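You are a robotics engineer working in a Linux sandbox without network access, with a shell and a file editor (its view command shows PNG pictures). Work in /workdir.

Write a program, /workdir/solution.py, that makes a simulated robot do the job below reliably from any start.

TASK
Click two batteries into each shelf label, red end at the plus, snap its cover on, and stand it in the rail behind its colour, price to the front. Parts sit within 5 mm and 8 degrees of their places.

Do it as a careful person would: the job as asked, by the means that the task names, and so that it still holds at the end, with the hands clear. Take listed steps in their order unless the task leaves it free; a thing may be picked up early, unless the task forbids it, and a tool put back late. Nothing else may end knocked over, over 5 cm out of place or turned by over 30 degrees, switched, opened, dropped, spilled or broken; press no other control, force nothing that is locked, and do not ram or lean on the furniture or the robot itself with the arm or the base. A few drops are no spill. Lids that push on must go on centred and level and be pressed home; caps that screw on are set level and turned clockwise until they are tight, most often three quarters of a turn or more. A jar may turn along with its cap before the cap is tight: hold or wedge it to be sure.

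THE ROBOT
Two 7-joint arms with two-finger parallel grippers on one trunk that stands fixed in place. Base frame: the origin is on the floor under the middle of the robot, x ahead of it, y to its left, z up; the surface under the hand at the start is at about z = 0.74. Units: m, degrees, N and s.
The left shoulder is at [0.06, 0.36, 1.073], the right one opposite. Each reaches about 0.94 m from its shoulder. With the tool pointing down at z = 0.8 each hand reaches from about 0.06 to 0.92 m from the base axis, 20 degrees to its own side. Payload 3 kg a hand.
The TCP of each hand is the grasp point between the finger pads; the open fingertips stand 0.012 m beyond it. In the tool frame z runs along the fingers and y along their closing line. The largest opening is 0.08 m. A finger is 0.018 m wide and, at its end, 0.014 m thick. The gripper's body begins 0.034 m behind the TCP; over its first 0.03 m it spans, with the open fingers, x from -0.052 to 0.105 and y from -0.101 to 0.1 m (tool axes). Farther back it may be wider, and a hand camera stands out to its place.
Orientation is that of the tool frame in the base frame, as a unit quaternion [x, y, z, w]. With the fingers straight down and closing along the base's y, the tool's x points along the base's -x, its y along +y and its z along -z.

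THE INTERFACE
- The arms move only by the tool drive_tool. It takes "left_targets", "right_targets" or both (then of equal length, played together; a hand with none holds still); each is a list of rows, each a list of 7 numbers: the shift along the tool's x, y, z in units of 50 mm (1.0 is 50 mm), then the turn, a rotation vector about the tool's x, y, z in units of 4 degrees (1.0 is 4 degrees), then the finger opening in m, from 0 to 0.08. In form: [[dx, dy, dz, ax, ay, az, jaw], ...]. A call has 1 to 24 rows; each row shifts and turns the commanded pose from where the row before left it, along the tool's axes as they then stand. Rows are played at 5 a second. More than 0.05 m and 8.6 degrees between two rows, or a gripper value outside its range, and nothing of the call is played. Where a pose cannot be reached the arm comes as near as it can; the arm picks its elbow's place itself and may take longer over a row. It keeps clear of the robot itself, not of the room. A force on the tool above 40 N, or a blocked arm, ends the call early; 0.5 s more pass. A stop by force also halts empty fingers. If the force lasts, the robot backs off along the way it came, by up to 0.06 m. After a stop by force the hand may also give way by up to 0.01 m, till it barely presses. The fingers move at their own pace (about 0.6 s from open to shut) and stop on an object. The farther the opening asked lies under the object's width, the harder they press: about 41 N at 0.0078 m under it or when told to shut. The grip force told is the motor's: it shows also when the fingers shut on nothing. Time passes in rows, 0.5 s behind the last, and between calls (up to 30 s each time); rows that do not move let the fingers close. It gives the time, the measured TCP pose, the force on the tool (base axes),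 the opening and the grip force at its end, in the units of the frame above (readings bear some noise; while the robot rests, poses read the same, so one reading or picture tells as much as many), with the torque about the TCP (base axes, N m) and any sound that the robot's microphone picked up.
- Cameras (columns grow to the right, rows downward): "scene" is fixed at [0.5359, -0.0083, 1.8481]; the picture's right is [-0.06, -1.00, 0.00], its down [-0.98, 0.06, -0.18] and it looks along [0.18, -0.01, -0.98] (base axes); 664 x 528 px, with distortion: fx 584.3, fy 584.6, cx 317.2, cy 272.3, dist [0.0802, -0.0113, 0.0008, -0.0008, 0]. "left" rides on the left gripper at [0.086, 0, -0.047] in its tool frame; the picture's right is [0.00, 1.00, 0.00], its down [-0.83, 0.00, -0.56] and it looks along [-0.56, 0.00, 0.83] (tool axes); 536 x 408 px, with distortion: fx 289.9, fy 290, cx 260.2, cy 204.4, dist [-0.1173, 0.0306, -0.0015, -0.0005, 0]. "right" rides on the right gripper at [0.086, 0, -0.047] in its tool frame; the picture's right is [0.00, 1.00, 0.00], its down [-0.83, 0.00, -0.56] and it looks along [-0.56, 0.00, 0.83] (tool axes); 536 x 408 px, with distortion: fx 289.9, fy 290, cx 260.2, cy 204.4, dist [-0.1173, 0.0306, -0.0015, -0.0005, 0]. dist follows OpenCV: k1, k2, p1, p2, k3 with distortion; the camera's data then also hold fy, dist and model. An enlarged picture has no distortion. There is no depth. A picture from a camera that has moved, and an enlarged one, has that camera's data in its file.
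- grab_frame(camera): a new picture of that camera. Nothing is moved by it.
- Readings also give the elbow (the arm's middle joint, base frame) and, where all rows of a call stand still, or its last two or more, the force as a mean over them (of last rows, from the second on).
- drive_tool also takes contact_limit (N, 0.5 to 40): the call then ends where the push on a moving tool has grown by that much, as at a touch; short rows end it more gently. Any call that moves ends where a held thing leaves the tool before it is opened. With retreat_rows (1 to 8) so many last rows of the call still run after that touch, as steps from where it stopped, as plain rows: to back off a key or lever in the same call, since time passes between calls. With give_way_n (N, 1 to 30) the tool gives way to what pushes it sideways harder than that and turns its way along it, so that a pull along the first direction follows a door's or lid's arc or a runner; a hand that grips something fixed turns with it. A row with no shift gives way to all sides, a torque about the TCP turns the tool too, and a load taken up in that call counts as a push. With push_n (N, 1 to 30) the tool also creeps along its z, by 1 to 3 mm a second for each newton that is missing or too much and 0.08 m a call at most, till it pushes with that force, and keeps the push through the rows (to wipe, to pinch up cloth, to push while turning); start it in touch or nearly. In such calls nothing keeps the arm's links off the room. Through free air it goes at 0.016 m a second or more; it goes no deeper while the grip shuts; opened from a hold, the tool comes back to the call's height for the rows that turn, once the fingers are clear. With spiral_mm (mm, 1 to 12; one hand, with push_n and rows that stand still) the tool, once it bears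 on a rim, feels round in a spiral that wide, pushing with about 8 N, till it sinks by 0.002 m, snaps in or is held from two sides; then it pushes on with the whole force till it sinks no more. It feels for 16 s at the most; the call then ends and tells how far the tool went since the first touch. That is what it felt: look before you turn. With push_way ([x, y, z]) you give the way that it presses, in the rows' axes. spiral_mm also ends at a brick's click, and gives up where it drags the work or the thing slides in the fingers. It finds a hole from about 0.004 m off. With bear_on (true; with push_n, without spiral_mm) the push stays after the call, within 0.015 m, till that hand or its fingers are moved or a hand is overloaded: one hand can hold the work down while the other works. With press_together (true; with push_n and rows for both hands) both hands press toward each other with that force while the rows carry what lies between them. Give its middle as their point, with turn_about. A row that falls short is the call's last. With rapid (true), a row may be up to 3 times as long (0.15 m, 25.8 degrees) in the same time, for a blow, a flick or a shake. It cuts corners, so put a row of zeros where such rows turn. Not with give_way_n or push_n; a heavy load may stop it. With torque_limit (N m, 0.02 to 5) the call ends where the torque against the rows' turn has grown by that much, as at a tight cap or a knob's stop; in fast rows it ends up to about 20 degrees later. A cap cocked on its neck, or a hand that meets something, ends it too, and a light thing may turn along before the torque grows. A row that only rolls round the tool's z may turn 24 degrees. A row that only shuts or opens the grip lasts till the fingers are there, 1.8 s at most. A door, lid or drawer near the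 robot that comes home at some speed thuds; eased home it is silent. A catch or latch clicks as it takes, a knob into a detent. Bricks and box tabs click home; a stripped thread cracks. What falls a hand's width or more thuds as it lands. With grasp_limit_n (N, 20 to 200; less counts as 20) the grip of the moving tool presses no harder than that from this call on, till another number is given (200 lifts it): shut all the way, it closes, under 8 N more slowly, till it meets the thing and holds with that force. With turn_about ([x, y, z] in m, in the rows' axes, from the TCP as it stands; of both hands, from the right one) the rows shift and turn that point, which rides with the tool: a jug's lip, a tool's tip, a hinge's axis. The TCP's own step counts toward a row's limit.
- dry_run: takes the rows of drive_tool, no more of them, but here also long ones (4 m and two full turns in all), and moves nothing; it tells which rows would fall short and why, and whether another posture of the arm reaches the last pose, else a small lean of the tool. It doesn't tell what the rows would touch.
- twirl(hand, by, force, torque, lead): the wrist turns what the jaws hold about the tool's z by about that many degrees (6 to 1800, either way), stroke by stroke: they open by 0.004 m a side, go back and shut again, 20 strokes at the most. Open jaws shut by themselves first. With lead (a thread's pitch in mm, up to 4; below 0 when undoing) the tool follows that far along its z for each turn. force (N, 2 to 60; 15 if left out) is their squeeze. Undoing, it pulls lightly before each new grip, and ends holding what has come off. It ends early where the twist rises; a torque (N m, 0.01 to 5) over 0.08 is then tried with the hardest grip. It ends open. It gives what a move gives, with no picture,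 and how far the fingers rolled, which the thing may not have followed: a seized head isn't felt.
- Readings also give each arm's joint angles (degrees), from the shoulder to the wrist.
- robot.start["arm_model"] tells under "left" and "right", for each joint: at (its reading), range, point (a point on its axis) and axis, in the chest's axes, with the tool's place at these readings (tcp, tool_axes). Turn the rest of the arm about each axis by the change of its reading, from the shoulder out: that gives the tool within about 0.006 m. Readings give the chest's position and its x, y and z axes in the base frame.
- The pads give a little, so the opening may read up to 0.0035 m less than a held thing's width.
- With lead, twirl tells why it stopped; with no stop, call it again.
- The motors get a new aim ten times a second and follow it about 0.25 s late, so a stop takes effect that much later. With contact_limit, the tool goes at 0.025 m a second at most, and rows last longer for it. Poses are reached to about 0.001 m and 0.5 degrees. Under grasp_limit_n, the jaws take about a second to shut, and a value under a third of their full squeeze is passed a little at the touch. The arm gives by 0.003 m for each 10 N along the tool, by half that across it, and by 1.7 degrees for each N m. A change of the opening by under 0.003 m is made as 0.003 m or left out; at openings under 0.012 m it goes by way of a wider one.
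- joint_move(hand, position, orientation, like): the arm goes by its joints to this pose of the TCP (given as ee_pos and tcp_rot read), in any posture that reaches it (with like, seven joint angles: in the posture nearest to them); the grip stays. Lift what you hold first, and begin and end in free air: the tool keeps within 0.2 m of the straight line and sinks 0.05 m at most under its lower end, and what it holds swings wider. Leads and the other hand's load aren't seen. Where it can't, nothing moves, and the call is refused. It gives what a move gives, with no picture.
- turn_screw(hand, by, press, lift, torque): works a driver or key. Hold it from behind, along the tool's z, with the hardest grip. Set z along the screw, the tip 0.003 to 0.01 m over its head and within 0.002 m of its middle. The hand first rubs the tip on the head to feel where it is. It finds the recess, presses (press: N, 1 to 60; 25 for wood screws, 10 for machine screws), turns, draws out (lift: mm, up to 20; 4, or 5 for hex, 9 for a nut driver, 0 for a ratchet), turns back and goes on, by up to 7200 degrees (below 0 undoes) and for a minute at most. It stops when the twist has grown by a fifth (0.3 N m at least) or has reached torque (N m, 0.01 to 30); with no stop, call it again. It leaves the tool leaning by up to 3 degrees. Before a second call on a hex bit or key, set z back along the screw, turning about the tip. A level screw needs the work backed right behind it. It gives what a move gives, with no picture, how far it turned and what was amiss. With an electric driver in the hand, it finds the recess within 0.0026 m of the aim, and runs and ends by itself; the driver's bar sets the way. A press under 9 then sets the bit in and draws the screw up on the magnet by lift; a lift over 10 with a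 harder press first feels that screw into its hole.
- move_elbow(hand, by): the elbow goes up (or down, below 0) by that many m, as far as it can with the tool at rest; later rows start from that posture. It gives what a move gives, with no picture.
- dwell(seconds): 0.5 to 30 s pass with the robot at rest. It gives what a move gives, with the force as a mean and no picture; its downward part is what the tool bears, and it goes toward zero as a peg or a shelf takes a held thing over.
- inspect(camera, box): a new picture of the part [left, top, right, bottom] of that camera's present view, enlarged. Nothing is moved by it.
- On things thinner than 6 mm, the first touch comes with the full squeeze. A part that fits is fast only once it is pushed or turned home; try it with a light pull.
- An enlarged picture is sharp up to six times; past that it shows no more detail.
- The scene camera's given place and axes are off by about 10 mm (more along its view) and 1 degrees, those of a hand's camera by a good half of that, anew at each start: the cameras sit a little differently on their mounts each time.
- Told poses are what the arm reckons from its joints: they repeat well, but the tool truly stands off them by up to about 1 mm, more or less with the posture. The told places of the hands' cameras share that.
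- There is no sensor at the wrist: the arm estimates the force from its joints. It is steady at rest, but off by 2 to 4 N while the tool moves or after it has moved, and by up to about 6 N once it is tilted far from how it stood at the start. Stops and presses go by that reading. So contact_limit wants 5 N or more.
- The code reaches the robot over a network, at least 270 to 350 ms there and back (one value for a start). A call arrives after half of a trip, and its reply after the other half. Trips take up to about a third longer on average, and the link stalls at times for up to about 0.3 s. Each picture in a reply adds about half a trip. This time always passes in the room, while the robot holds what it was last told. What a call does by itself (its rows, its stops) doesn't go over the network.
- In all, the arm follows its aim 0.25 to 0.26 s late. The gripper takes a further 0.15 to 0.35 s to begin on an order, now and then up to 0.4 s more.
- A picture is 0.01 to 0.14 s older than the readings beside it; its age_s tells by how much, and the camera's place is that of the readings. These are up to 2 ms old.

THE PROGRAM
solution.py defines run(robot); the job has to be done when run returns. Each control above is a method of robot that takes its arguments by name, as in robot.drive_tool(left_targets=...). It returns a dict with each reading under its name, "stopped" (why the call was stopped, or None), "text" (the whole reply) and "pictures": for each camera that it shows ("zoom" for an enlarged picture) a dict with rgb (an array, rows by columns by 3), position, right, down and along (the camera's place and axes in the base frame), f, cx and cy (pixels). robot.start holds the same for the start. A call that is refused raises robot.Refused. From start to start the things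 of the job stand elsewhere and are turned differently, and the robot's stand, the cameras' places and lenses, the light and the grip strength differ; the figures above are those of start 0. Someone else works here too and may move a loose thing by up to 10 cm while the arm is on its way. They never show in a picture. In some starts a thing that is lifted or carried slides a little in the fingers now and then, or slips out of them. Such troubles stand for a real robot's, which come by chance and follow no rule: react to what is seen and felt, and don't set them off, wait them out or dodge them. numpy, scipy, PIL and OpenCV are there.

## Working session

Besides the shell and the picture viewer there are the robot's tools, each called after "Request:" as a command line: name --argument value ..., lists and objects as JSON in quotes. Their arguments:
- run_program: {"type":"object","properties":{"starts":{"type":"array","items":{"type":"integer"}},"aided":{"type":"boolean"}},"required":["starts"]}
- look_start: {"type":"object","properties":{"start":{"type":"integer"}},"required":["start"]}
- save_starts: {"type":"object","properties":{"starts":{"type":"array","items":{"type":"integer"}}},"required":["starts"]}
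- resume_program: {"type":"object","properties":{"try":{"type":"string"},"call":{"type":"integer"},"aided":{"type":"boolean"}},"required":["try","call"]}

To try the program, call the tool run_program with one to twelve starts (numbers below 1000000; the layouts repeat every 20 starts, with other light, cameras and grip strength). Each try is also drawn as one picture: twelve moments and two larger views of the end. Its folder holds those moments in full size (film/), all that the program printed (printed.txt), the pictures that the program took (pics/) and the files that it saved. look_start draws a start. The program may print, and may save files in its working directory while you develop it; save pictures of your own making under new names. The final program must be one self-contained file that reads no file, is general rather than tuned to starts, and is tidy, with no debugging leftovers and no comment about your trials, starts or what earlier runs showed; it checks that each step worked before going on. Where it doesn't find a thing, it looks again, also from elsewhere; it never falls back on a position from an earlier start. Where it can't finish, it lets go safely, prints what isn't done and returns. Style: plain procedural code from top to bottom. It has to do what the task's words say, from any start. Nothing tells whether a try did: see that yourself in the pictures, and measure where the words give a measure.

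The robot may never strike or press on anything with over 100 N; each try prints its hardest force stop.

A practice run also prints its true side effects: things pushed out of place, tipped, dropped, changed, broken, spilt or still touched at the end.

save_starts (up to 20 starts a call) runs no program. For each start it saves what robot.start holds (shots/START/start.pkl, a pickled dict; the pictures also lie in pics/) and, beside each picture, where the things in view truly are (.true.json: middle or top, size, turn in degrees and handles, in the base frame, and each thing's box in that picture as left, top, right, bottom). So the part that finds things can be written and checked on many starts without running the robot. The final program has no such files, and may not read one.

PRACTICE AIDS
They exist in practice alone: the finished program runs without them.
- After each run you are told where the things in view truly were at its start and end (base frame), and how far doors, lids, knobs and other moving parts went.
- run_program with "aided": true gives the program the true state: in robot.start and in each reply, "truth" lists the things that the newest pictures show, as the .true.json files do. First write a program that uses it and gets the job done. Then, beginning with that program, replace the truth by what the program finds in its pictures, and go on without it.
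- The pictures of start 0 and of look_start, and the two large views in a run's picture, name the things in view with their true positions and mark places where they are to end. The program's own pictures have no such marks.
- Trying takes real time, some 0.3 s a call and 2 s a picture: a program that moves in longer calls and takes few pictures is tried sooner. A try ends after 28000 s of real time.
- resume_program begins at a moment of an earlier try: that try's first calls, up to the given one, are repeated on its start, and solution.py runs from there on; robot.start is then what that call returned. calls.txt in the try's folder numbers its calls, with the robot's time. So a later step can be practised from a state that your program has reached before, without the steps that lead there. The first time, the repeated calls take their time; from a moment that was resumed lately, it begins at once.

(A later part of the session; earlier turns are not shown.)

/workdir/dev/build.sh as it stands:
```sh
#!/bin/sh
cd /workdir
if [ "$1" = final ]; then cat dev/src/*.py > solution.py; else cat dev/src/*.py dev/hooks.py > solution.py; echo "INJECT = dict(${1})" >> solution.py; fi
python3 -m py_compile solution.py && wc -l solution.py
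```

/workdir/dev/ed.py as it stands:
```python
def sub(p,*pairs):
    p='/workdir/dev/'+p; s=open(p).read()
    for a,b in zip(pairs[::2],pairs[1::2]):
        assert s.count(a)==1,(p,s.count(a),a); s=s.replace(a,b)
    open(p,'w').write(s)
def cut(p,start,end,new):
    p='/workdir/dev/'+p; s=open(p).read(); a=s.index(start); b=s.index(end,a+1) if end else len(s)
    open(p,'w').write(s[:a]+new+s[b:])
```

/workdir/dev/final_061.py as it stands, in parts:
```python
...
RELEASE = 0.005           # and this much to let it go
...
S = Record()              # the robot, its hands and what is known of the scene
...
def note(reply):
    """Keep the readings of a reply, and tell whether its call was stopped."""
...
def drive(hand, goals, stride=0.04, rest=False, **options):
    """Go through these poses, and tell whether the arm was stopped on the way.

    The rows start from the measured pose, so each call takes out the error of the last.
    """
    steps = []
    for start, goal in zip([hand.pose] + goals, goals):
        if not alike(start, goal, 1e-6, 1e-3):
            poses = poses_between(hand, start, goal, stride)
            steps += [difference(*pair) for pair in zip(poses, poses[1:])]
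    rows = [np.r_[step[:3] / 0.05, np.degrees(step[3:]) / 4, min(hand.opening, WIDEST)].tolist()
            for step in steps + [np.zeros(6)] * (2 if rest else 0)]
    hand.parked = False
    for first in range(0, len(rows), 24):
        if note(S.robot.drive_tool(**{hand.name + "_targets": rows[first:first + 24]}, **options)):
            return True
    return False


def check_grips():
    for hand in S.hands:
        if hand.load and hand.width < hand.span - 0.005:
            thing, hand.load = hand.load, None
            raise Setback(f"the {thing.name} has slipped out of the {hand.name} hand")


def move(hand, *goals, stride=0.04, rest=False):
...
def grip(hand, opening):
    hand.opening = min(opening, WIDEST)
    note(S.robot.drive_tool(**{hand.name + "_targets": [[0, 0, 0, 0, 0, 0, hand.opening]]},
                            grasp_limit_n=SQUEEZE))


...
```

Request:
resume_program --try "061_start1047" --call 231

```text
start 1047: the program ran to its end; ended at 463 s after 0 calls; force stops 0; side effects: el cell3 is still touched; picture: runs/063_start1047/film.png
truly, at the start (base frame, m): shelf label middle [0.536, -0.26, 0.755], turned 90.0 degrees; shelf label middle [0.536, -0.04, 0.755], turned 90.0 degrees; shelf label middle [0.539, -0.126, 0.755], turned 84.0 degrees; battery middle [0.663, 0.21, 0.761], turned -90.0 degrees; battery middle [0.663, 0.11, 0.761], turned 90.0 degrees; battery cover middle [0.689, -0.444, 0.755], turned 21.0 degrees; battery middle [0.583, 0.21, 0.761], turned 90.0 degrees; battery middle [0.583, 0.11, 0.761], turned -90.0 degrees; battery cover middle [0.583, -0.51, 0.755], turned -90.0 degrees; battery middle [0.503, 0.21, 0.761], turned -90.0 degrees; battery middle [0.503, 0.11, 0.761],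 turned 90.0 degrees; label rail middle [0.678, -0.15, 0.761], turned -90.0 degrees; green kit board middle [0.583, -0.15, 0.749], turned -90.0 degrees; shelf label leaflet middle [0.93, -0.194, 0.873], turned -82.0 degrees
truly, at the end (base frame, m): shelf label middle [0.536, -0.26, 0.755], turned 90.0 degrees; shelf label middle [0.683, -0.149, 0.798], turned 90.0 degrees; shelf label middle [0.535, -0.13, 0.755], turned 180.0 degrees; battery middle [0.663, 0.21, 0.761], turned -90.0 degrees; battery middle [0.663, 0.11, 0.761], turned 90.0 degrees; battery cover middle [0.689, -0.444, 0.755], turned 21.0 degrees; battery middle [0.583, 0.21, 0.761], turned 90.0 degrees; battery middle [0.5, -0.148, 0.796], turned -180.0 degrees; battery cover middle [0.583, -0.51, 0.755], turned -90.0 degrees; battery cover middle [0.691, -0.149, 0.806], turned 90.0 degrees; green kit board middle [0.583, -0.15, 0.749], turned -90.0 degrees; label rail middle [0.678, -0.15, 0.761], turned -90.0 degrees; shelf label leaflet middle [0.93, -0.194, 0.873], turned -82.0 degrees
stopped: None
time: 463.0
left_ee_pos: [0.5, -0.1484, 0.8064]
left_tcp_rot: [1.0, 0.002, 0.0, -0.004]
left_wrist_force: [-0.7, -0.6, 0.6]
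left_mean force: [-0.74, -0.68, 0.42]
left_ft_torque: [0.16, 0.07, -0.06]
left_gripper_width: 0.0093
left_grip_force: 17.4
right_ee_pos: [0.4207, -0.4301, 0.9882]
right_tcp_rot: [0.0, 1.0, -0.001, -0.001]
right_wrist_force: [0.6, -0.3, -0.4]
right_mean force: [0.46, -0.21, -0.45]
right_ft_torque: [0.08, 0.25, 0.12]
right_gripper_width: 0.0645
right_grip_force: 0.1
left joints allow a turn about the tool's z of: [110.0, -280.0]
```

Request:
resume_program --try "061_start1051" --call 259

```text
start 1051: the program ran to its end; ended at 537 s after 0 calls; force stops 0; side effects: none; picture: runs/064_start1051/film.png
truly, at the start (base frame, m): shelf label middle [0.586, -0.36, 0.755], turned 90.0 degrees; shelf label middle [0.589, -0.162, 0.755], turned 167.0 degrees; shelf label middle [0.601, -0.25, 0.755], turned 86.0 degrees; battery middle [0.713, 0.11, 0.761], turned -90.0 degrees; battery middle [0.713, 0.01, 0.761], turned 90.0 degrees; battery cover middle [0.723, -0.51, 0.755], turned -90.0 degrees; battery middle [0.633, 0.11, 0.761], turned 90.0 degrees; battery middle [0.633, 0.01, 0.761], turned -90.0 degrees; battery cover middle [0.641, -0.586, 0.755], turned -131.0 degrees; battery middle [0.553, 0.11, 0.761], turned -90.0 degrees; battery middle [0.553, 0.01, 0.761], turned 90.0 degrees; battery cover middle [0.543, -0.51, 0.755], turned -90.0 degrees; green kit board middle [0.633, -0.25, 0.749], turned -90.0 degrees; label rail middle [0.728, -0.25, 0.761], turned -90.0 degrees; shelf label leaflet middle [0.956, -0.318, 0.873], turned -99.0 degrees
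truly, at the end (base frame, m): shelf label middle [0.586, -0.36, 0.755], turned 90.0 degrees; shelf label middle [0.733, -0.25, 0.798], turned 90.0 degrees; shelf label middle [0.565, -0.171, 0.755], turned -180.0 degrees; battery middle [0.713, 0.11, 0.761], turned -90.0 degrees; battery middle [0.713, 0.01, 0.761], turned 90.0 degrees; battery cover middle [0.723, -0.51, 0.755], turned -90.0 degrees; battery middle [0.565, -0.169, 0.761], turned -180.0 degrees; battery middle [0.565, -0.19, 0.761], turned 178.0 degrees; battery cover middle [0.641, -0.586, 0.755], turned -131.0 degrees; battery middle [0.739, -0.25, 0.795], turned 90.0 degrees; battery middle [0.74, -0.25, 0.816], turned 90.0 degrees; battery cover middle [0.741, -0.25, 0.806], turned -90.0 degrees; green kit board middle [0.633, -0.25, 0.749], turned -90.0 degrees; label rail middle [0.728, -0.25, 0.761], turned -90.0 degrees; shelf label leaflet middle [0.956, -0.318, 0.873], turned -99.0 degrees
stopped: None
time: 536.8
left_ee_pos: [0.565, -0.1686, 0.794]
left_tcp_rot: [-0.001, 1.0, 0.001, -0.001]
left_wrist_force: [0.4, 0.3, -0.2]
left_ft_torque: [-0.08, 0.06, 0.07]
left_gripper_width: 0.0
left_grip_force: 15.6
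right_ee_pos: [0.4202, -0.43, 0.9877]
right_tcp_rot: [0.0, 1.0, -0.002, -0.002]
right_wrist_force: [-0.3, -0.3, 1.9]
right_ft_torque: [0.05, -0.21, -0.03]
right_gripper_width: 0.0796
right_grip_force: 0.0
left joints allow a turn about the tool's z of: [280.0, -90.0]
```

View /workdir/m1.png

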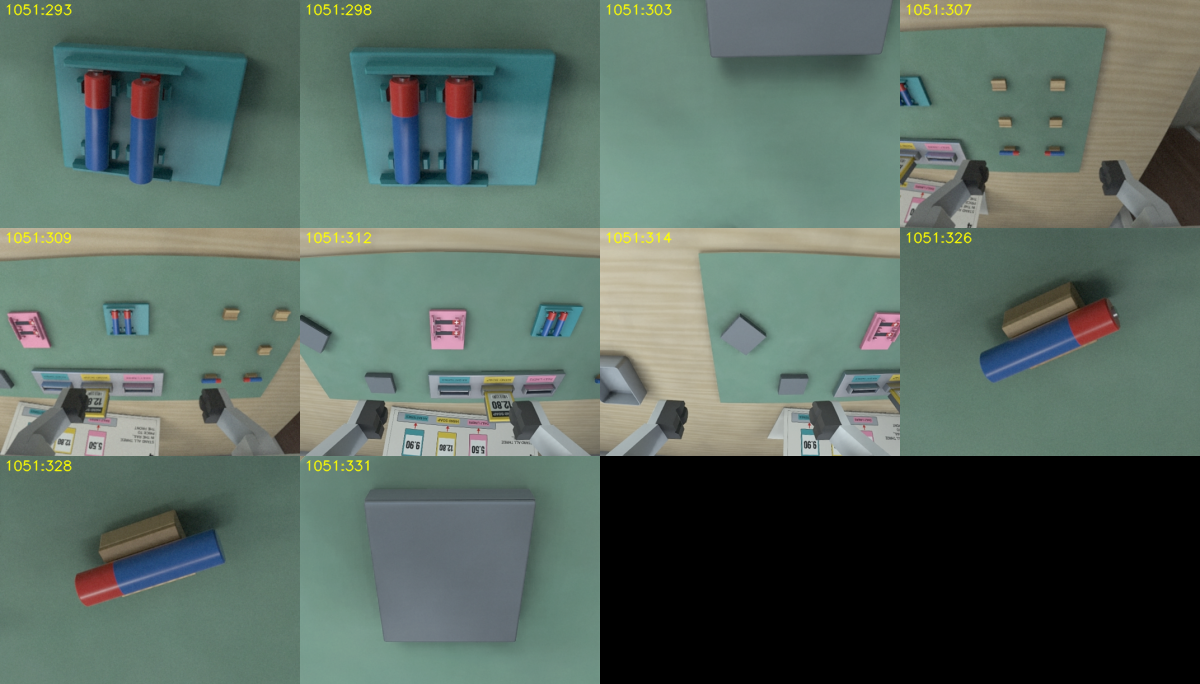

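```bash
cd /workdir; md5sum solution.py dev/final_061.py; cat solution.py | head; cd runs; sed -n 36,66p 061_start1051/calls.txt | tr '\n' ';'
```

```text
a17b45b1426cdd7c721690bb8c31bc91  solution.py
aa148116ee33c066118740de52c3817a  dev/final_061.py
def run(robot):
    s = robot.start
    print("stopped:", s.get("stopped"))
    print("\n".join(l for l in s.get("text", "").splitlines() if not l.startswith(("chest", "left_joint", "right_joint", "left_elbow", "right_elbow"))))
36 91.2 s inspect;37 97.2 s drive_tool;38 97.6 s inspect;39 124.9 s drive_tool;40 128.1 s drive_tool;41 128.5 s inspect;42 130.2 s drive_tool;43 131.8 s drive_tool;44 133.3 s drive_tool;45 134.4 s drive_tool;46 136.3 s drive_tool;47 137.8 s drive_tool;48 140.0 s drive_tool;49 140.4 s inspect;50 141.9 s drive_tool;51 143.4 s drive_tool;52 145.1 s drive_tool;53 146.6 s drive_tool;54 148.3 s drive_tool;55 151.4 s drive_tool;56 154.5 s drive_tool;57 154.9 s grab_frame;58 157.6 s drive_tool;59 158.0 s grab_frame;60 163.0 s drive_tool;61 164.9 s drive_tool;62 165.3 s grab_frame;63 168.0 s drive_tool;64 168.3 s grab_frame;65 189.2 s drive_tool;66 189.7 s inspect;
```

Request:
resume_program --try "061_start1047" --call 232

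```text
start 1047: the program ran to its end; ended at 464 s after 0 calls; force stops 0; side effects: none; picture: runs/065_start1047/film.png
truly, at the start (base frame, m): shelf label middle [0.536, -0.26, 0.755], turned 90.0 degrees; shelf label middle [0.536, -0.04, 0.755], turned 90.0 degrees; shelf label middle [0.539, -0.126, 0.755], turned 84.0 degrees; battery middle [0.663, 0.21, 0.761], turned -90.0 degrees; battery middle [0.663, 0.11, 0.761], turned 90.0 degrees; battery cover middle [0.689, -0.444, 0.755], turned 21.0 degrees; battery middle [0.583, 0.21, 0.761], turned 90.0 degrees; battery middle [0.583, 0.11, 0.761], turned -90.0 degrees; battery cover middle [0.583, -0.51, 0.755], turned -90.0 degrees; battery middle [0.503, 0.21, 0.761], turned -90.0 degrees; battery middle [0.503, 0.11, 0.761], turned 90.0 degrees; label rail middle [0.678, -0.15, 0.761], turned -90.0 degrees; green kit board middle [0.583, -0.15, 0.749], turned -90.0 degrees; shelf label leaflet middle [0.93, -0.194, 0.873], turned -82.0 degrees
truly, at the end (base frame, m): shelf label middle [0.536, -0.26, 0.755], turned 90.0 degrees; shelf label middle [0.683, -0.149, 0.798], turned 90.0 degrees; shelf label middle [0.535, -0.13, 0.755], turned 180.0 degrees; battery middle [0.663, 0.21, 0.761], turned -90.0 degrees; battery middle [0.663, 0.11, 0.761], turned 90.0 degrees; battery cover middle [0.689, -0.444, 0.755], turned 21.0 degrees; battery middle [0.583, 0.21, 0.761], turned 90.0 degrees; battery middle [0.544, -0.011, 0.753], turned -132.0 degrees; battery cover middle [0.583, -0.51, 0.755], turned -90.0 degrees; battery cover middle [0.691, -0.149, 0.806], turned 90.0 degrees; green kit board middle [0.583, -0.15, 0.749], turned -90.0 degrees; label rail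 middle [0.678, -0.15, 0.761], turned -90.0 degrees; shelf label leaflet middle [0.93, -0.194, 0.873], turned -82.0 degrees
stopped: None
time: 463.5
left_ee_pos: [0.5328, -0.0436, 0.825]
left_tcp_rot: [0.95, 0.312, 0.001, -0.003]
left_wrist_force: [-1.0, -0.3, 0.6]
left_mean force: [-1.16, -0.27, 0.78]
left_ft_torque: [0.27, 0.04, -0.16]
left_gripper_width: 0.0
left_grip_force: 5.2
right_ee_pos: [0.4206, -0.4302, 0.9882]
right_tcp_rot: [0.0, 1.0, -0.001, -0.001]
right_wrist_force: [0.6, -0.6, -0.5]
right_mean force: [0.57, -0.51, -0.53]
right_ft_torque: [0.16, 0.16, 0.06]
right_gripper_width: 0.0645
right_grip_force: 0.1
left joints allow a turn about the tool's z of: [140.0, -250.0]
```

Request:
resume_program --try "061_start1051" --call 51

```text
start 1051: the program ran to its end; ended at 144 s after 0 calls; force stops 0; side effects: el yellow is still touched; picture: runs/066_start1051/film.png
truly, at the start (base frame, m): shelf label middle [0.586, -0.36, 0.755], turned 90.0 degrees; shelf label middle [0.589, -0.162, 0.755], turned 167.0 degrees; shelf label middle [0.601, -0.25, 0.755], turned 86.0 degrees; battery middle [0.713, 0.11, 0.761], turned -90.0 degrees; battery middle [0.713, 0.01, 0.761], turned 90.0 degrees; battery cover middle [0.723, -0.51, 0.755], turned -90.0 degrees; battery middle [0.633, 0.11, 0.761], turned 90.0 degrees; battery middle [0.633, 0.01, 0.761], turned -90.0 degrees; battery cover middle [0.641, -0.586, 0.755], turned -131.0 degrees; battery middle [0.553, 0.11, 0.761], turned -90.0 degrees; battery middle [0.553, 0.01, 0.761], turned 90.0 degrees; battery cover middle [0.543, -0.51, 0.755], turned -90.0 degrees; green kit board middle [0.633, -0.25, 0.749], turned -90.0 degrees; label rail middle [0.728,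 -0.25, 0.761], turned -90.0 degrees; shelf label leaflet middle [0.956, -0.318, 0.873], turned -99.0 degrees
truly, at the end (base frame, m): shelf label middle [0.586, -0.36, 0.755], turned 90.0 degrees; shelf label middle [0.585, -0.13, 0.755], turned 180.0 degrees; shelf label middle [0.601, -0.25, 0.755], turned 86.0 degrees; battery middle [0.713, 0.11, 0.761], turned -90.0 degrees; battery middle [0.713, 0.01, 0.761], turned 90.0 degrees; battery cover middle [0.723, -0.51, 0.755], turned -90.0 degrees; battery middle [0.633, 0.11, 0.761], turned 90.0 degrees; battery middle [0.633, 0.01, 0.761], turned -90.0 degrees; battery cover middle [0.641, -0.586, 0.755], turned -131.0 degrees; battery middle [0.553, 0.11, 0.761], turned -90.0 degrees; battery middle [0.553, 0.01, 0.761], turned 90.0 degrees; battery cover middle [0.543, -0.51, 0.755], turned -90.0 degrees; green kit board middle [0.633, -0.25, 0.749], turned -90.0 degrees; label rail middle [0.728, -0.25, 0.761], turned -90.0 degrees; shelf label leaflet middle [0.956, -0.318, 0.873], turned -99.0 degrees
stopped: stopped in row 4 (right hand): the held thing left the tool; the commanded pose is now the measured one
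time: 143.4
left_ee_pos: [0.4184, 0.4291, 0.9892]
left_tcp_rot: [-0.002, 1.0, 0.003, 0.0]
left_wrist_force: [0.2, -1.0, 0.5]
left_ft_torque: [0.05, 0.11, -0.03]
left_gripper_width: 0.0799
left_grip_force: 0.1
right_ee_pos: [0.585, -0.128, 0.7712]
right_tcp_rot: [-0.707, 0.707, -0.002, -0.001]
right_wrist_force: [-0.6, -1.2, 4.2]
right_ft_torque: [-0.01, -0.15, -0.06]
right_gripper_width: 0.0511
right_grip_force: 19.6
right joints allow a turn about the tool's z of: [220.0, -180.0]
stopped in row 4 (right hand): the held thing left the tool; the commanded pose is now the measured one
```

Request:
resume_program --try "061_start1051" --call 53

```text
start 1051: the program ran to its end; ended at 148 s after 0 calls; force stops 0; side effects: none; picture: runs/067_start1051/film.png
truly, at the start (base frame, m): shelf label middle [0.586, -0.36, 0.755], turned 90.0 degrees; shelf label middle [0.589, -0.162, 0.755], turned 167.0 degrees; shelf label middle [0.601, -0.25, 0.755], turned 86.0 degrees; battery middle [0.713, 0.11, 0.761], turned -90.0 degrees; battery middle [0.713, 0.01, 0.761], turned 90.0 degrees; battery cover middle [0.723, -0.51, 0.755], turned -90.0 degrees; battery middle [0.633, 0.11, 0.761], turned 90.0 degrees; battery middle [0.633, 0.01, 0.761], turned -90.0 degrees; battery cover middle [0.641, -0.586, 0.755], turned -131.0 degrees; battery middle [0.553, 0.11, 0.761], turned -90.0 degrees; battery middle [0.553, 0.01, 0.761], turned 90.0 degrees; battery cover middle [0.543, -0.51, 0.755], turned -90.0 degrees; green kit board middle [0.633, -0.25, 0.749], turned -90.0 degrees; label rail middle [0.728, -0.25, 0.761], turned -90.0 degrees; shelf label leaflet middle [0.956, -0.318, 0.873], turned -99.0 degrees
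truly, at the end (base frame, m): shelf label middle [0.586, -0.36, 0.755], turned 90.0 degrees; shelf label middle [0.569, -0.16, 0.755], turned 169.0 degrees; shelf label middle [0.601, -0.25, 0.755], turned 86.0 degrees; battery middle [0.713, 0.11, 0.761], turned -90.0 degrees; battery middle [0.713, 0.01, 0.761], turned 90.0 degrees; battery cover middle [0.723, -0.51, 0.755], turned -90.0 degrees; battery middle [0.633, 0.11, 0.761], turned 90.0 degrees; battery middle [0.633, 0.01, 0.761], turned -90.0 degrees; battery cover middle [0.641, -0.586, 0.755], turned -131.0 degrees; battery middle [0.553, 0.11, 0.761], turned -90.0 degrees; battery middle [0.553, 0.01, 0.761], turned 90.0 degrees; battery cover middle [0.543, -0.51, 0.755], turned -90.0 degrees; green kit board middle [0.633, -0.25, 0.749], turned -90.0 degrees; label rail middle [0.728, -0.25, 0.761], turned -90.0 degrees; shelf label leaflet middle [0.956, -0.318, 0.873], turned -99.0 degrees
stopped: stopped in row 5 (right hand): the held thing left the tool; the commanded pose is now the measured one
time: 147.7
left_ee_pos: [0.4184, 0.4292, 0.9892]
left_tcp_rot: [-0.002, 1.0, 0.003, 0.0]
left_wrist_force: [-0.1, 0.1, 1.1]
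left_ft_torque: [-0.11, -0.12, 0.07]
left_gripper_width: 0.0799
left_grip_force: 0.1
right_ee_pos: [0.5456, -0.2002, 0.9061]
right_tcp_rot: [-0.566, 0.825, 0.001, 0.0]
right_wrist_force: [-0.7, -0.4, 1.5]
right_ft_torque: [0.07, -0.17, 0.21]
right_gripper_width: 0.0272
right_grip_force: 0.1
right joints allow a turn about the tool's z of: [210.0, -160.0]
heard: thud
stopped in row 5 (right hand): the held thing left the tool; the commanded pose is now the measured one
```

```bash
cd /workdir; cp dev/final_061.py solution.py; cd dev; grep -n "def check_grips" src/*.py; cat > e_fix.py <<'EOF'
from ed import *
import glob
f = [p for p in glob.glob('src/*.py') if 'def check_grips' in open(p).read()][0]
sub(f, '''rows[first:first + 24]}, **options)):
            return True
''', '''rows[first:first + 24]}, **options)):
            if hand.load:
                note(S.robot.dwell(seconds=1))      # if the load has slipped, the fingers close in this time
            return True
''')
sub(f, '''def check_grips():
    for hand in S.hands:
        if hand.load and hand.width < hand.span - 0.005:
            thing, hand.load = hand.load, None
''', '''def check_grips():
    """Fingers that have lost their load are opened at once, as they may have closed on a narrower part of it."""
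    for hand in S.hands:
        if hand.load and hand.width < hand.span - 0.005:
            thing, hand.load = hand.load, None
            grip(hand, hand.span + RELEASE)
''')
EOF
PYTHONPATH=. python3 e_fix.py; diff -r src src_061; cd ..; sh dev/build.sh; sed -n 80,140p dev/hooks.py
```

```text
src/30_motion.py:66:def check_grips():
diff -r src/30_motion.py src_061/30_motion.py
62,63d61
<             if hand.load:
<                 note(S.robot.dwell(seconds=1))      # if the load has slipped, the fingers close in this time
69d66
<     """Fingers that have lost their load are opened at once, as they may have closed on a narrower part of it."""
73d69
<             grip(hand, hand.span + RELEASE)
1737 solution.py
_wrap('pass_on', None, lambda *a: _log('  pass', a[1].name, '->', a[2].name))
_wrap('take', None, lambda h, t, *a: _log('  take', _vs(t), _fits[-3:]) if S.left.load or S.right.load else None)
_wrap('travel', lambda r, *a: setattr(_D, 'travelling', 0), lambda *a: setattr(_D, 'travelling', 1))
_wrap('recover', None, lambda *a: setattr(_D, 'travelling', 0))
_wrap('press_home', None, lambda *a: _log('  seat', _six(inv(_D.pi[3].pose @ _D.pi[4].seats[0]) @ _D.fit), _fits[-1:]))
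_wrap('press_in', None, lambda *a: (setattr(_D, 'pi', a), _log('== press_in', a[2].name, a[3].name)))
_wrap('grip', lambda r, h, o: _log('  closed to', h.width) if o == 0 else None)
_D.last = []
def _stop(*a):
    if len(_D.last) >= 5 and len(set(_D.last[-5:])) == 1: raise RuntimeError('looping')
_wrap("survey", None, _stop)
_init = Setback.__init__
def _sb(s, *a):
    _init(s, *a); _log('!! SETBACK', *a, _fits[-6:]); _D.last += [a[0]] * (a[0] != 'the battery is not where it was')
Setback.__init__ = _sb
_run = run
def run(robot):
    t = _tm.process_time()
    try: _run(_Robot(robot))
    except Exception:
        _log(_tb.format_exc()); print(_tb.format_exc())
    print('calls', _D.calls, 'looks', _D.n, 'time', _D.t, 'cpu %.0f' % (_tm.process_time() - t))
_begin = begin
def begin(robot):
    if 'state' in INJECT:
        st = dict(robot.start); st['pictures'] = {n: robot.grab_frame(camera=n)['pictures'][n] for n in ('left', 'right')}
        robot.start = st
    _begin(robot)
    if 'state' in INJECT:
        S.left.first_joints = np.array([2.7, -19.5, 3.5, 139.6, 1.4, 59.8, 5.1]); S.right.first_joints = np.array([14.0, 6.1, 5.4, 112.3, -0.7, 61.5, 19.7])
        for l in S.labels:
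            if l.tone in INJECT['state']:
                s = INJECT['state'][l.tone]; equip(l, s[0], s[1]); l.done = len(s) > 2
        S.failed = [frame(), frame()]
        _w2 = globals()['work']
        def w():
            if not getattr(_D, 'tidied', 0): _D.tidied = 1; tidy_up()
            _w2()
        globals()['work'] = w
_wrap('swing', lambda r, h, *a, **k: _log('  swung', h.name, h.joints.round()))
```

Request:
run_program --starts '[1051,1047,1041,1046,1052,1043]' --aided true

```text
start 1051: the program ran to its end; ended at 957 s after 481 calls; force stops 0; side effects: none; picture: runs/068_start1051/film.png
truly, at the start (base frame, m): shelf label middle [0.586, -0.36, 0.755], turned 90.0 degrees; shelf label middle [0.589, -0.162, 0.755], turned 167.0 degrees; shelf label middle [0.601, -0.25, 0.755], turned 86.0 degrees; battery middle [0.713, 0.11, 0.761], turned -90.0 degrees; battery middle [0.713, 0.01, 0.761], turned 90.0 degrees; battery cover middle [0.723, -0.51, 0.755], turned -90.0 degrees; battery middle [0.633, 0.11, 0.761], turned 90.0 degrees; battery middle [0.633, 0.01, 0.761], turned -90.0 degrees; battery cover middle [0.641, -0.586, 0.755], turned -131.0 degrees; battery middle [0.553, 0.11, 0.761], turned -90.0 degrees; battery middle [0.553, 0.01, 0.761], turned 90.0 degrees; battery cover middle [0.543, -0.51, 0.755], turned -90.0 degrees; green kit board middle [0.633, -0.25, 0.749], turned -90.0 degrees; label rail middle [0.728, -0.25, 0.761], turned -90.0 degrees; shelf label leaflet middle [0.956, -0.318, 0.873], turned -99.0 degrees
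truly, at the end (base frame, m): shelf label middle [0.733, -0.154, 0.798], turned 90.0 degrees; shelf label middle [0.733, -0.249, 0.798], turned 90.0 degrees; shelf label middle [0.733, -0.345, 0.798], turned 90.0 degrees; battery middle [0.74, -0.154, 0.816], turned 90.0 degrees; battery cover middle [0.741, -0.154, 0.806], turned -90.0 degrees; battery middle [0.739, -0.154, 0.795], turned 90.0 degrees; battery cover middle [0.742, -0.345, 0.806], turned 90.0 degrees; battery cover middle [0.741, -0.249, 0.806], turned -90.0 degrees; green kit board middle [0.633, -0.25, 0.749], turned -90.0 degrees; label rail middle [0.728, -0.25, 0.761], turned -90.0 degrees
Looking again: the teal label has slipped out of the right hand.
Looking again: a part is not in sight.
calls 481 looks 93 time 956.9 cpu 99

start 1047: the program ran to its end; ended at 970 s after 505 calls; force stops 0; side effects: none; picture: runs/068_start1047/film.png
truly, at the start (base frame, m): shelf label middle [0.536, -0.26, 0.755], turned 90.0 degrees; shelf label middle [0.536, -0.04, 0.755], turned 90.0 degrees; shelf label middle [0.539, -0.126, 0.755], turned 84.0 degrees; battery middle [0.663, 0.21, 0.761], turned -90.0 degrees; battery middle [0.663, 0.11, 0.761], turned 90.0 degrees; battery cover middle [0.689, -0.444, 0.755], turned 21.0 degrees; battery middle [0.583, 0.21, 0.761], turned 90.0 degrees; battery middle [0.583, 0.11, 0.761], turned -90.0 degrees; battery cover middle [0.583, -0.51, 0.755], turned -90.0 degrees; battery middle [0.503, 0.21, 0.761], turned -90.0 degrees; battery middle [0.503, 0.11, 0.761], turned 90.0 degrees; label rail middle [0.678, -0.15, 0.761], turned -90.0 degrees; green kit board middle [0.583, -0.15, 0.749], turned -90.0 degrees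; shelf label leaflet middle [0.93, -0.194, 0.873], turned -82.0 degrees
truly, at the end (base frame, m): shelf label middle [0.683, -0.054, 0.798], turned 90.0 degrees; shelf label middle [0.683, -0.15, 0.798], turned 90.0 degrees; shelf label middle [0.683, -0.245, 0.798], turned 90.0 degrees; battery middle [0.69, -0.054, 0.816], turned 90.0 degrees; battery middle [0.689, -0.054, 0.795], turned 90.0 degrees; battery cover middle [0.691, -0.054, 0.805], turned -90.0 degrees; battery cover middle [0.691, -0.245, 0.806], turned -90.0 degrees; battery cover middle [0.691, -0.15, 0.806], turned 90.0 degrees; green kit board middle [0.583, -0.15, 0.749], turned -90.0 degrees; label rail middle [0.678, -0.15, 0.761], turned -90.0 degrees
Looking again: the battery has slipped out of the left hand.
Looking again: a part is not in sight.
calls 505 looks 98 time 969.8 cpu 98

start 1041: the program ran to its end; ended at 941 s after 482 calls; force stops 0; side effects: none; picture: runs/068_start1041/film.png
truly, at the start (base frame, m): shelf label middle [0.586, -0.26, 0.755], turned 90.0 degrees; shelf label middle [0.586, -0.04, 0.755], turned 90.0 degrees; shelf label middle [0.586, -0.15, 0.755], turned 90.0 degrees; battery middle [0.713, 0.21, 0.761], turned -90.0 degrees; battery middle [0.713, 0.11, 0.761], turned 90.0 degrees; battery cover middle [0.723, -0.41, 0.755], turned -90.0 degrees; battery middle [0.633, 0.21, 0.761], turned 90.0 degrees; battery middle [0.633, 0.11, 0.761], turned -90.0 degrees; battery cover middle [0.635, -0.545, 0.755], turned 105.0 degrees; battery middle [0.553, 0.21, 0.761], turned -90.0 degrees; battery middle [0.553, 0.11, 0.761], turned 90.0 degrees; battery cover middle [0.543, -0.41, 0.755], turned -90.0 degrees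; green kit board middle [0.633, -0.15, 0.749], turned -90.0 degrees; label rail middle [0.728, -0.15, 0.761], turned -90.0 degrees; shelf label leaflet middle [0.955, -0.221, 0.873], turned -101.0 degrees
truly, at the end (base frame, m): shelf label middle [0.733, -0.055, 0.798], turned 90.0 degrees; shelf label middle [0.733, -0.15, 0.798], turned 90.0 degrees; shelf label middle [0.733, -0.245, 0.798], turned 90.0 degrees; battery middle [0.739, -0.055, 0.795], turned 90.0 degrees; battery middle [0.74, -0.055, 0.816], turned 90.0 degrees; battery cover middle [0.741, -0.245, 0.805], turned -90.0 degrees; battery cover middle [0.741, -0.055, 0.805], turned 90.0 degrees; battery cover middle [0.741, -0.15, 0.805], turned -90.0 degrees; green kit board middle [0.633, -0.15, 0.749], turned -90.0 degrees
Looking again: the teal label has slipped out of the left hand.
Looking again: the battery has slipped out of the left hand.
calls 482 looks 91 time 941.1 cpu 94

start 1046: the program ran to its end; ended at 803 s after 424 calls; force stops 1, the hardest at 40 N; side effects: none; picture: runs/068_start1046/film.png
truly, at the start (base frame, m): shelf label middle [0.573, -0.234, 0.755], turned 67.0 degrees; shelf label middle [0.594, -0.009, 0.755], turned 65.0 degrees; shelf label middle [0.586, -0.15, 0.755], turned 90.0 degrees; battery middle [0.713, 0.21, 0.761], turned -90.0 degrees; battery middle [0.713, 0.11, 0.761], turned 90.0 degrees; battery cover middle [0.73, -0.434, 0.755], turned 8.0 degrees; battery middle [0.633, 0.21, 0.761], turned 90.0 degrees; battery middle [0.633, 0.11, 0.761], turned -90.0 degrees; battery cover middle [0.639, -0.547, 0.755], turned -61.0 degrees; battery middle [0.553, 0.21, 0.761], turned -90.0 degrees; battery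 middle [0.553, 0.11, 0.761], turned 90.0 degrees; battery cover middle [0.557, -0.42, 0.755], turned -114.0 degrees; green kit board middle [0.633, -0.15, 0.749], turned -90.0 degrees; label rail middle [0.728, -0.15, 0.761], turned -90.0 degrees; shelf label leaflet middle [0.965, -0.187, 0.873], turned -95.0 degrees
truly, at the end (base frame, m): shelf label middle [0.733, -0.055, 0.798], turned 90.0 degrees; shelf label middle [0.733, -0.15, 0.798], turned 90.0 degrees; shelf label middle [0.733, -0.245, 0.798], turned 90.0 degrees; battery middle [0.739, -0.055, 0.795], turned 90.0 degrees; battery middle [0.74, -0.055, 0.816], turned 90.0 degrees; battery cover middle [0.742, -0.245, 0.806], turned -90.0 degrees; battery middle [0.739, -0.245, 0.795], turned 90.0 degrees; battery middle [0.74, -0.245, 0.816], turned 90.0 degrees; battery cover middle [0.741, -0.055, 0.806], turned -90.0 degrees; battery middle [0.739, -0.15, 0.795], turned 90.0 degrees; battery middle [0.74, -0.15, 0.816], turned 90.0 degrees; battery cover middle [0.741, -0.15, 0.806], turned 90.0 degrees; green kit board middle [0.633, -0.15, 0.749], turned -90.0 degrees
calls 424 looks 73 time 803.1 cpu 64

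start 1052: the program ran to its end; ended at 872 s after 442 calls; force stops 0; side effects: none; picture: runs/068_start1052/film.png
truly, at the start (base frame, m): shelf label middle [0.686, -0.26, 0.755], turned 90.0 degrees; shelf label middle [0.676, -0.011, 0.755], turned 119.0 degrees; shelf label middle [0.688, -0.144, 0.755], turned 63.0 degrees; battery middle [0.813, 0.21, 0.761], turned -90.0 degrees; battery middle [0.813, 0.11, 0.761], turned 90.0 degrees; battery cover middle [0.823, -0.41, 0.755], turned -90.0 degrees; battery middle [0.733, 0.21, 0.761], turned 90.0 degrees; battery middle [0.733, 0.11, 0.761], turned -90.0 degrees; battery cover middle [0.742, -0.451, 0.755], turned 3.0 degrees; battery middle [0.653, 0.21, 0.761], turned -90.0 degrees; battery middle [0.653, 0.11, 0.761], turned 90.0 degrees; battery cover middle [0.643, -0.41, 0.755], turned -90.0 degrees; green kit board middle [0.733, -0.15, 0.749], turned -90.0 degrees; label rail middle [0.828, -0.15, 0.761], turned -90.0 degrees; shelf label leaflet middle [1.049, -0.219, 0.873], turned -95.0 degrees
truly, at the end (base frame, m): shelf label middle [0.833, -0.054, 0.798], turned 90.0 degrees; shelf label middle [0.833, -0.15, 0.798], turned 90.0 degrees; shelf label middle [0.833, -0.245, 0.798], turned 90.0 degrees; battery middle [0.84, -0.054, 0.816], turned 90.0 degrees; battery middle [0.839, -0.054, 0.795], turned 90.0 degrees; battery cover middle [0.841, -0.054, 0.806], turned -90.0 degrees; battery middle [0.839, -0.245, 0.795], turned 90.0 degrees; battery middle [0.84, -0.245, 0.816], turned 90.0 degrees; battery cover middle [0.841, -0.245, 0.805], turned -90.0 degrees; battery cover middle [0.841, -0.15, 0.805], turned -90.0 degrees
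Looking again: the teal label has slipped out of the right hand.
calls 442 looks 84 time 871.5 cpu 76

start 1043: the program ran to its end; ended at 972 s after 491 calls; force stops 0; side effects: none; picture: runs/068_start1043/film.png
truly, at the start (base frame, m): shelf label middle [0.586, -0.21, 0.755], turned 90.0 degrees; shelf label middle [0.586, 0.01, 0.755], turned 90.0 degrees; shelf label middle [0.596, -0.083, 0.755], turned 24.0 degrees; battery middle [0.713, 0.26, 0.761], turned -90.0 degrees; battery middle [0.713, 0.16, 0.761], turned 90.0 degrees; battery cover middle [0.723, -0.36, 0.755], turned -90.0 degrees; battery middle [0.633, 0.26, 0.761], turned 90.0 degrees; battery middle [0.633, 0.16, 0.761], turned -90.0 degrees; battery cover middle [0.636, -0.411, 0.755], turned 113.0 degrees; battery middle [0.553, 0.26, 0.761], turned -90.0 degrees; battery middle [0.553, 0.16, 0.761], turned 90.0 degrees; battery cover middle [0.543, -0.36, 0.755], turned -90.0 degrees; green kit board middle [0.633, -0.1, 0.749], turned -90.0 degrees; label rail middle [0.728, -0.1, 0.761], turned -90.0 degrees
truly, at the end (base frame, m): shelf label middle [0.733, -0.004, 0.798], turned 90.0 degrees; shelf label middle [0.733, -0.099, 0.798], turned 90.0 degrees; shelf label middle [0.733, -0.194, 0.798], turned 90.0 degrees; battery middle [0.739, -0.004, 0.795], turned 90.0 degrees; battery middle [0.74, -0.004, 0.816], turned 90.0 degrees; battery cover middle [0.741, -0.004, 0.806], turned -90.0 degrees; battery cover middle [0.741, -0.194, 0.805], turned 90.0 degrees; battery cover middle [0.741, -0.099, 0.806], turned -90.0 degrees
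Looking again: the pink label has slipped out of the right hand.
Looking again: the pink label has slipped out of the right hand.
calls 491 looks 91 time 972.0 cpu 104
```

```bash
cd /workdir/runs; for s in 1051 1047 1041 1046 1052 1043; do echo "=== $s"; grep -n -E "stopped in|thud|SETBACK|dwell" 068_start$s/log.txt | cut -c1-260; done
```

```text
=== 1051
177:[174 355s]   * drive_tool ['right_targets'] stopped in row 6 (right hand): the held thing left the tool; the commanded pose is now the measured one ['stopped in row 6 (right hand): the held thing left the tool; the commanded pose is now the measured one']
178:[175 357s]   * dwell [] None []
179:[176 358s] !! SETBACK the teal label has slipped out of the right hand [0.99, 0.99]
216:[198 410s] !! SETBACK the battery is not where it was [0.0, 0.0]
387:[370 728s] !! SETBACK a part is not in sight [0.98, 0.98]
=== 1047
93:[88 192s]   * drive_tool ['left_targets'] stopped in row 11 (left hand): the held thing left the tool; the commanded pose is now the measured one ['stopped in row 11 (left hand): the held thing left the tool; the commanded pose is now the measured one']
94:[89 193s]   * dwell [] None []
95:[90 194s] !! SETBACK the battery has slipped out of the left hand [0.95, 0.95]
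140:[116 252s] !! SETBACK the battery is not where it was [0.53, 0.53, 0.86, 0.88, 0.44, 0.44]
415:[394 748s] !! SETBACK a part is not in sight [0.99, 0.99]
=== 1041
273:[267 516s]   * drive_tool ['left_targets'] stopped in row 10 (left hand): the held thing left the tool; the commanded pose is now the measured one ['stopped in row 10 (left hand): the held thing left the tool; the commanded pose is now the measured one']
274:[268 518s]   * dwell [] None []
275:[269 520s] !! SETBACK the teal label has slipped out of the left hand [0.71, 0.52, 0.84, 0.84, 0.71, 0.52]
351:[341 675s]   * drive_tool ['left_targets'] stopped in row 7 (left hand): the held thing left the tool; the commanded pose is now the measured one ['stopped in row 7 (left hand): the held thing left the tool; the commanded pose is now the measured one']
352:[342 677s]   * dwell [] None []
353:[343 678s] !! SETBACK the battery has slipped out of the left hand [0.92, 0.94]
=== 1046
306:[303 579s]   * drive_tool ['right_targets'] stopped in row 1 (right hand): the force on the tool passed its limit at 40 N (the readings are from after the stop); the commanded pose is now the measured one ['stopped in row 1 (right hand): the force on the t
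307:[304 581s]   * dwell [] None []
=== 1052
177:[174 363s]   * drive_tool ['right_targets'] stopped in row 16 (right hand): the held thing left the tool; the commanded pose is now the measured one ['stopped in row 16 (right hand): the held thing left the tool; the commanded pose is now the measured one'
178:[175 365s]   * dwell [] None []
179:[176 367s] !! SETBACK the teal label has slipped out of the right hand [0.99, 0.97]
=== 1043
305:[301 608s]   * drive_tool ['right_targets'] stopped in row 4 (right hand): the held thing left the tool; the commanded pose is now the measured one ['stopped in row 4 (right hand): the held thing left the tool; the commanded pose is now the measured one']
306:[302 609s]   * dwell [] None []
307:[303 611s] !! SETBACK the pink label has slipped out of the right hand [0.99, 0.99]
349:[335 678s]   * drive_tool ['right_targets'] stopped in row 8 (right hand): the held thing left the tool; the commanded pose is now the measured one ['stopped in row 8 (right hand): the held thing left the tool; the commanded pose is now the measured one']
350:[336 680s]   * dwell [] None []
351:[337 682s] !! SETBACK the pink label has slipped out of the right hand [0.99, 0.99]
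```

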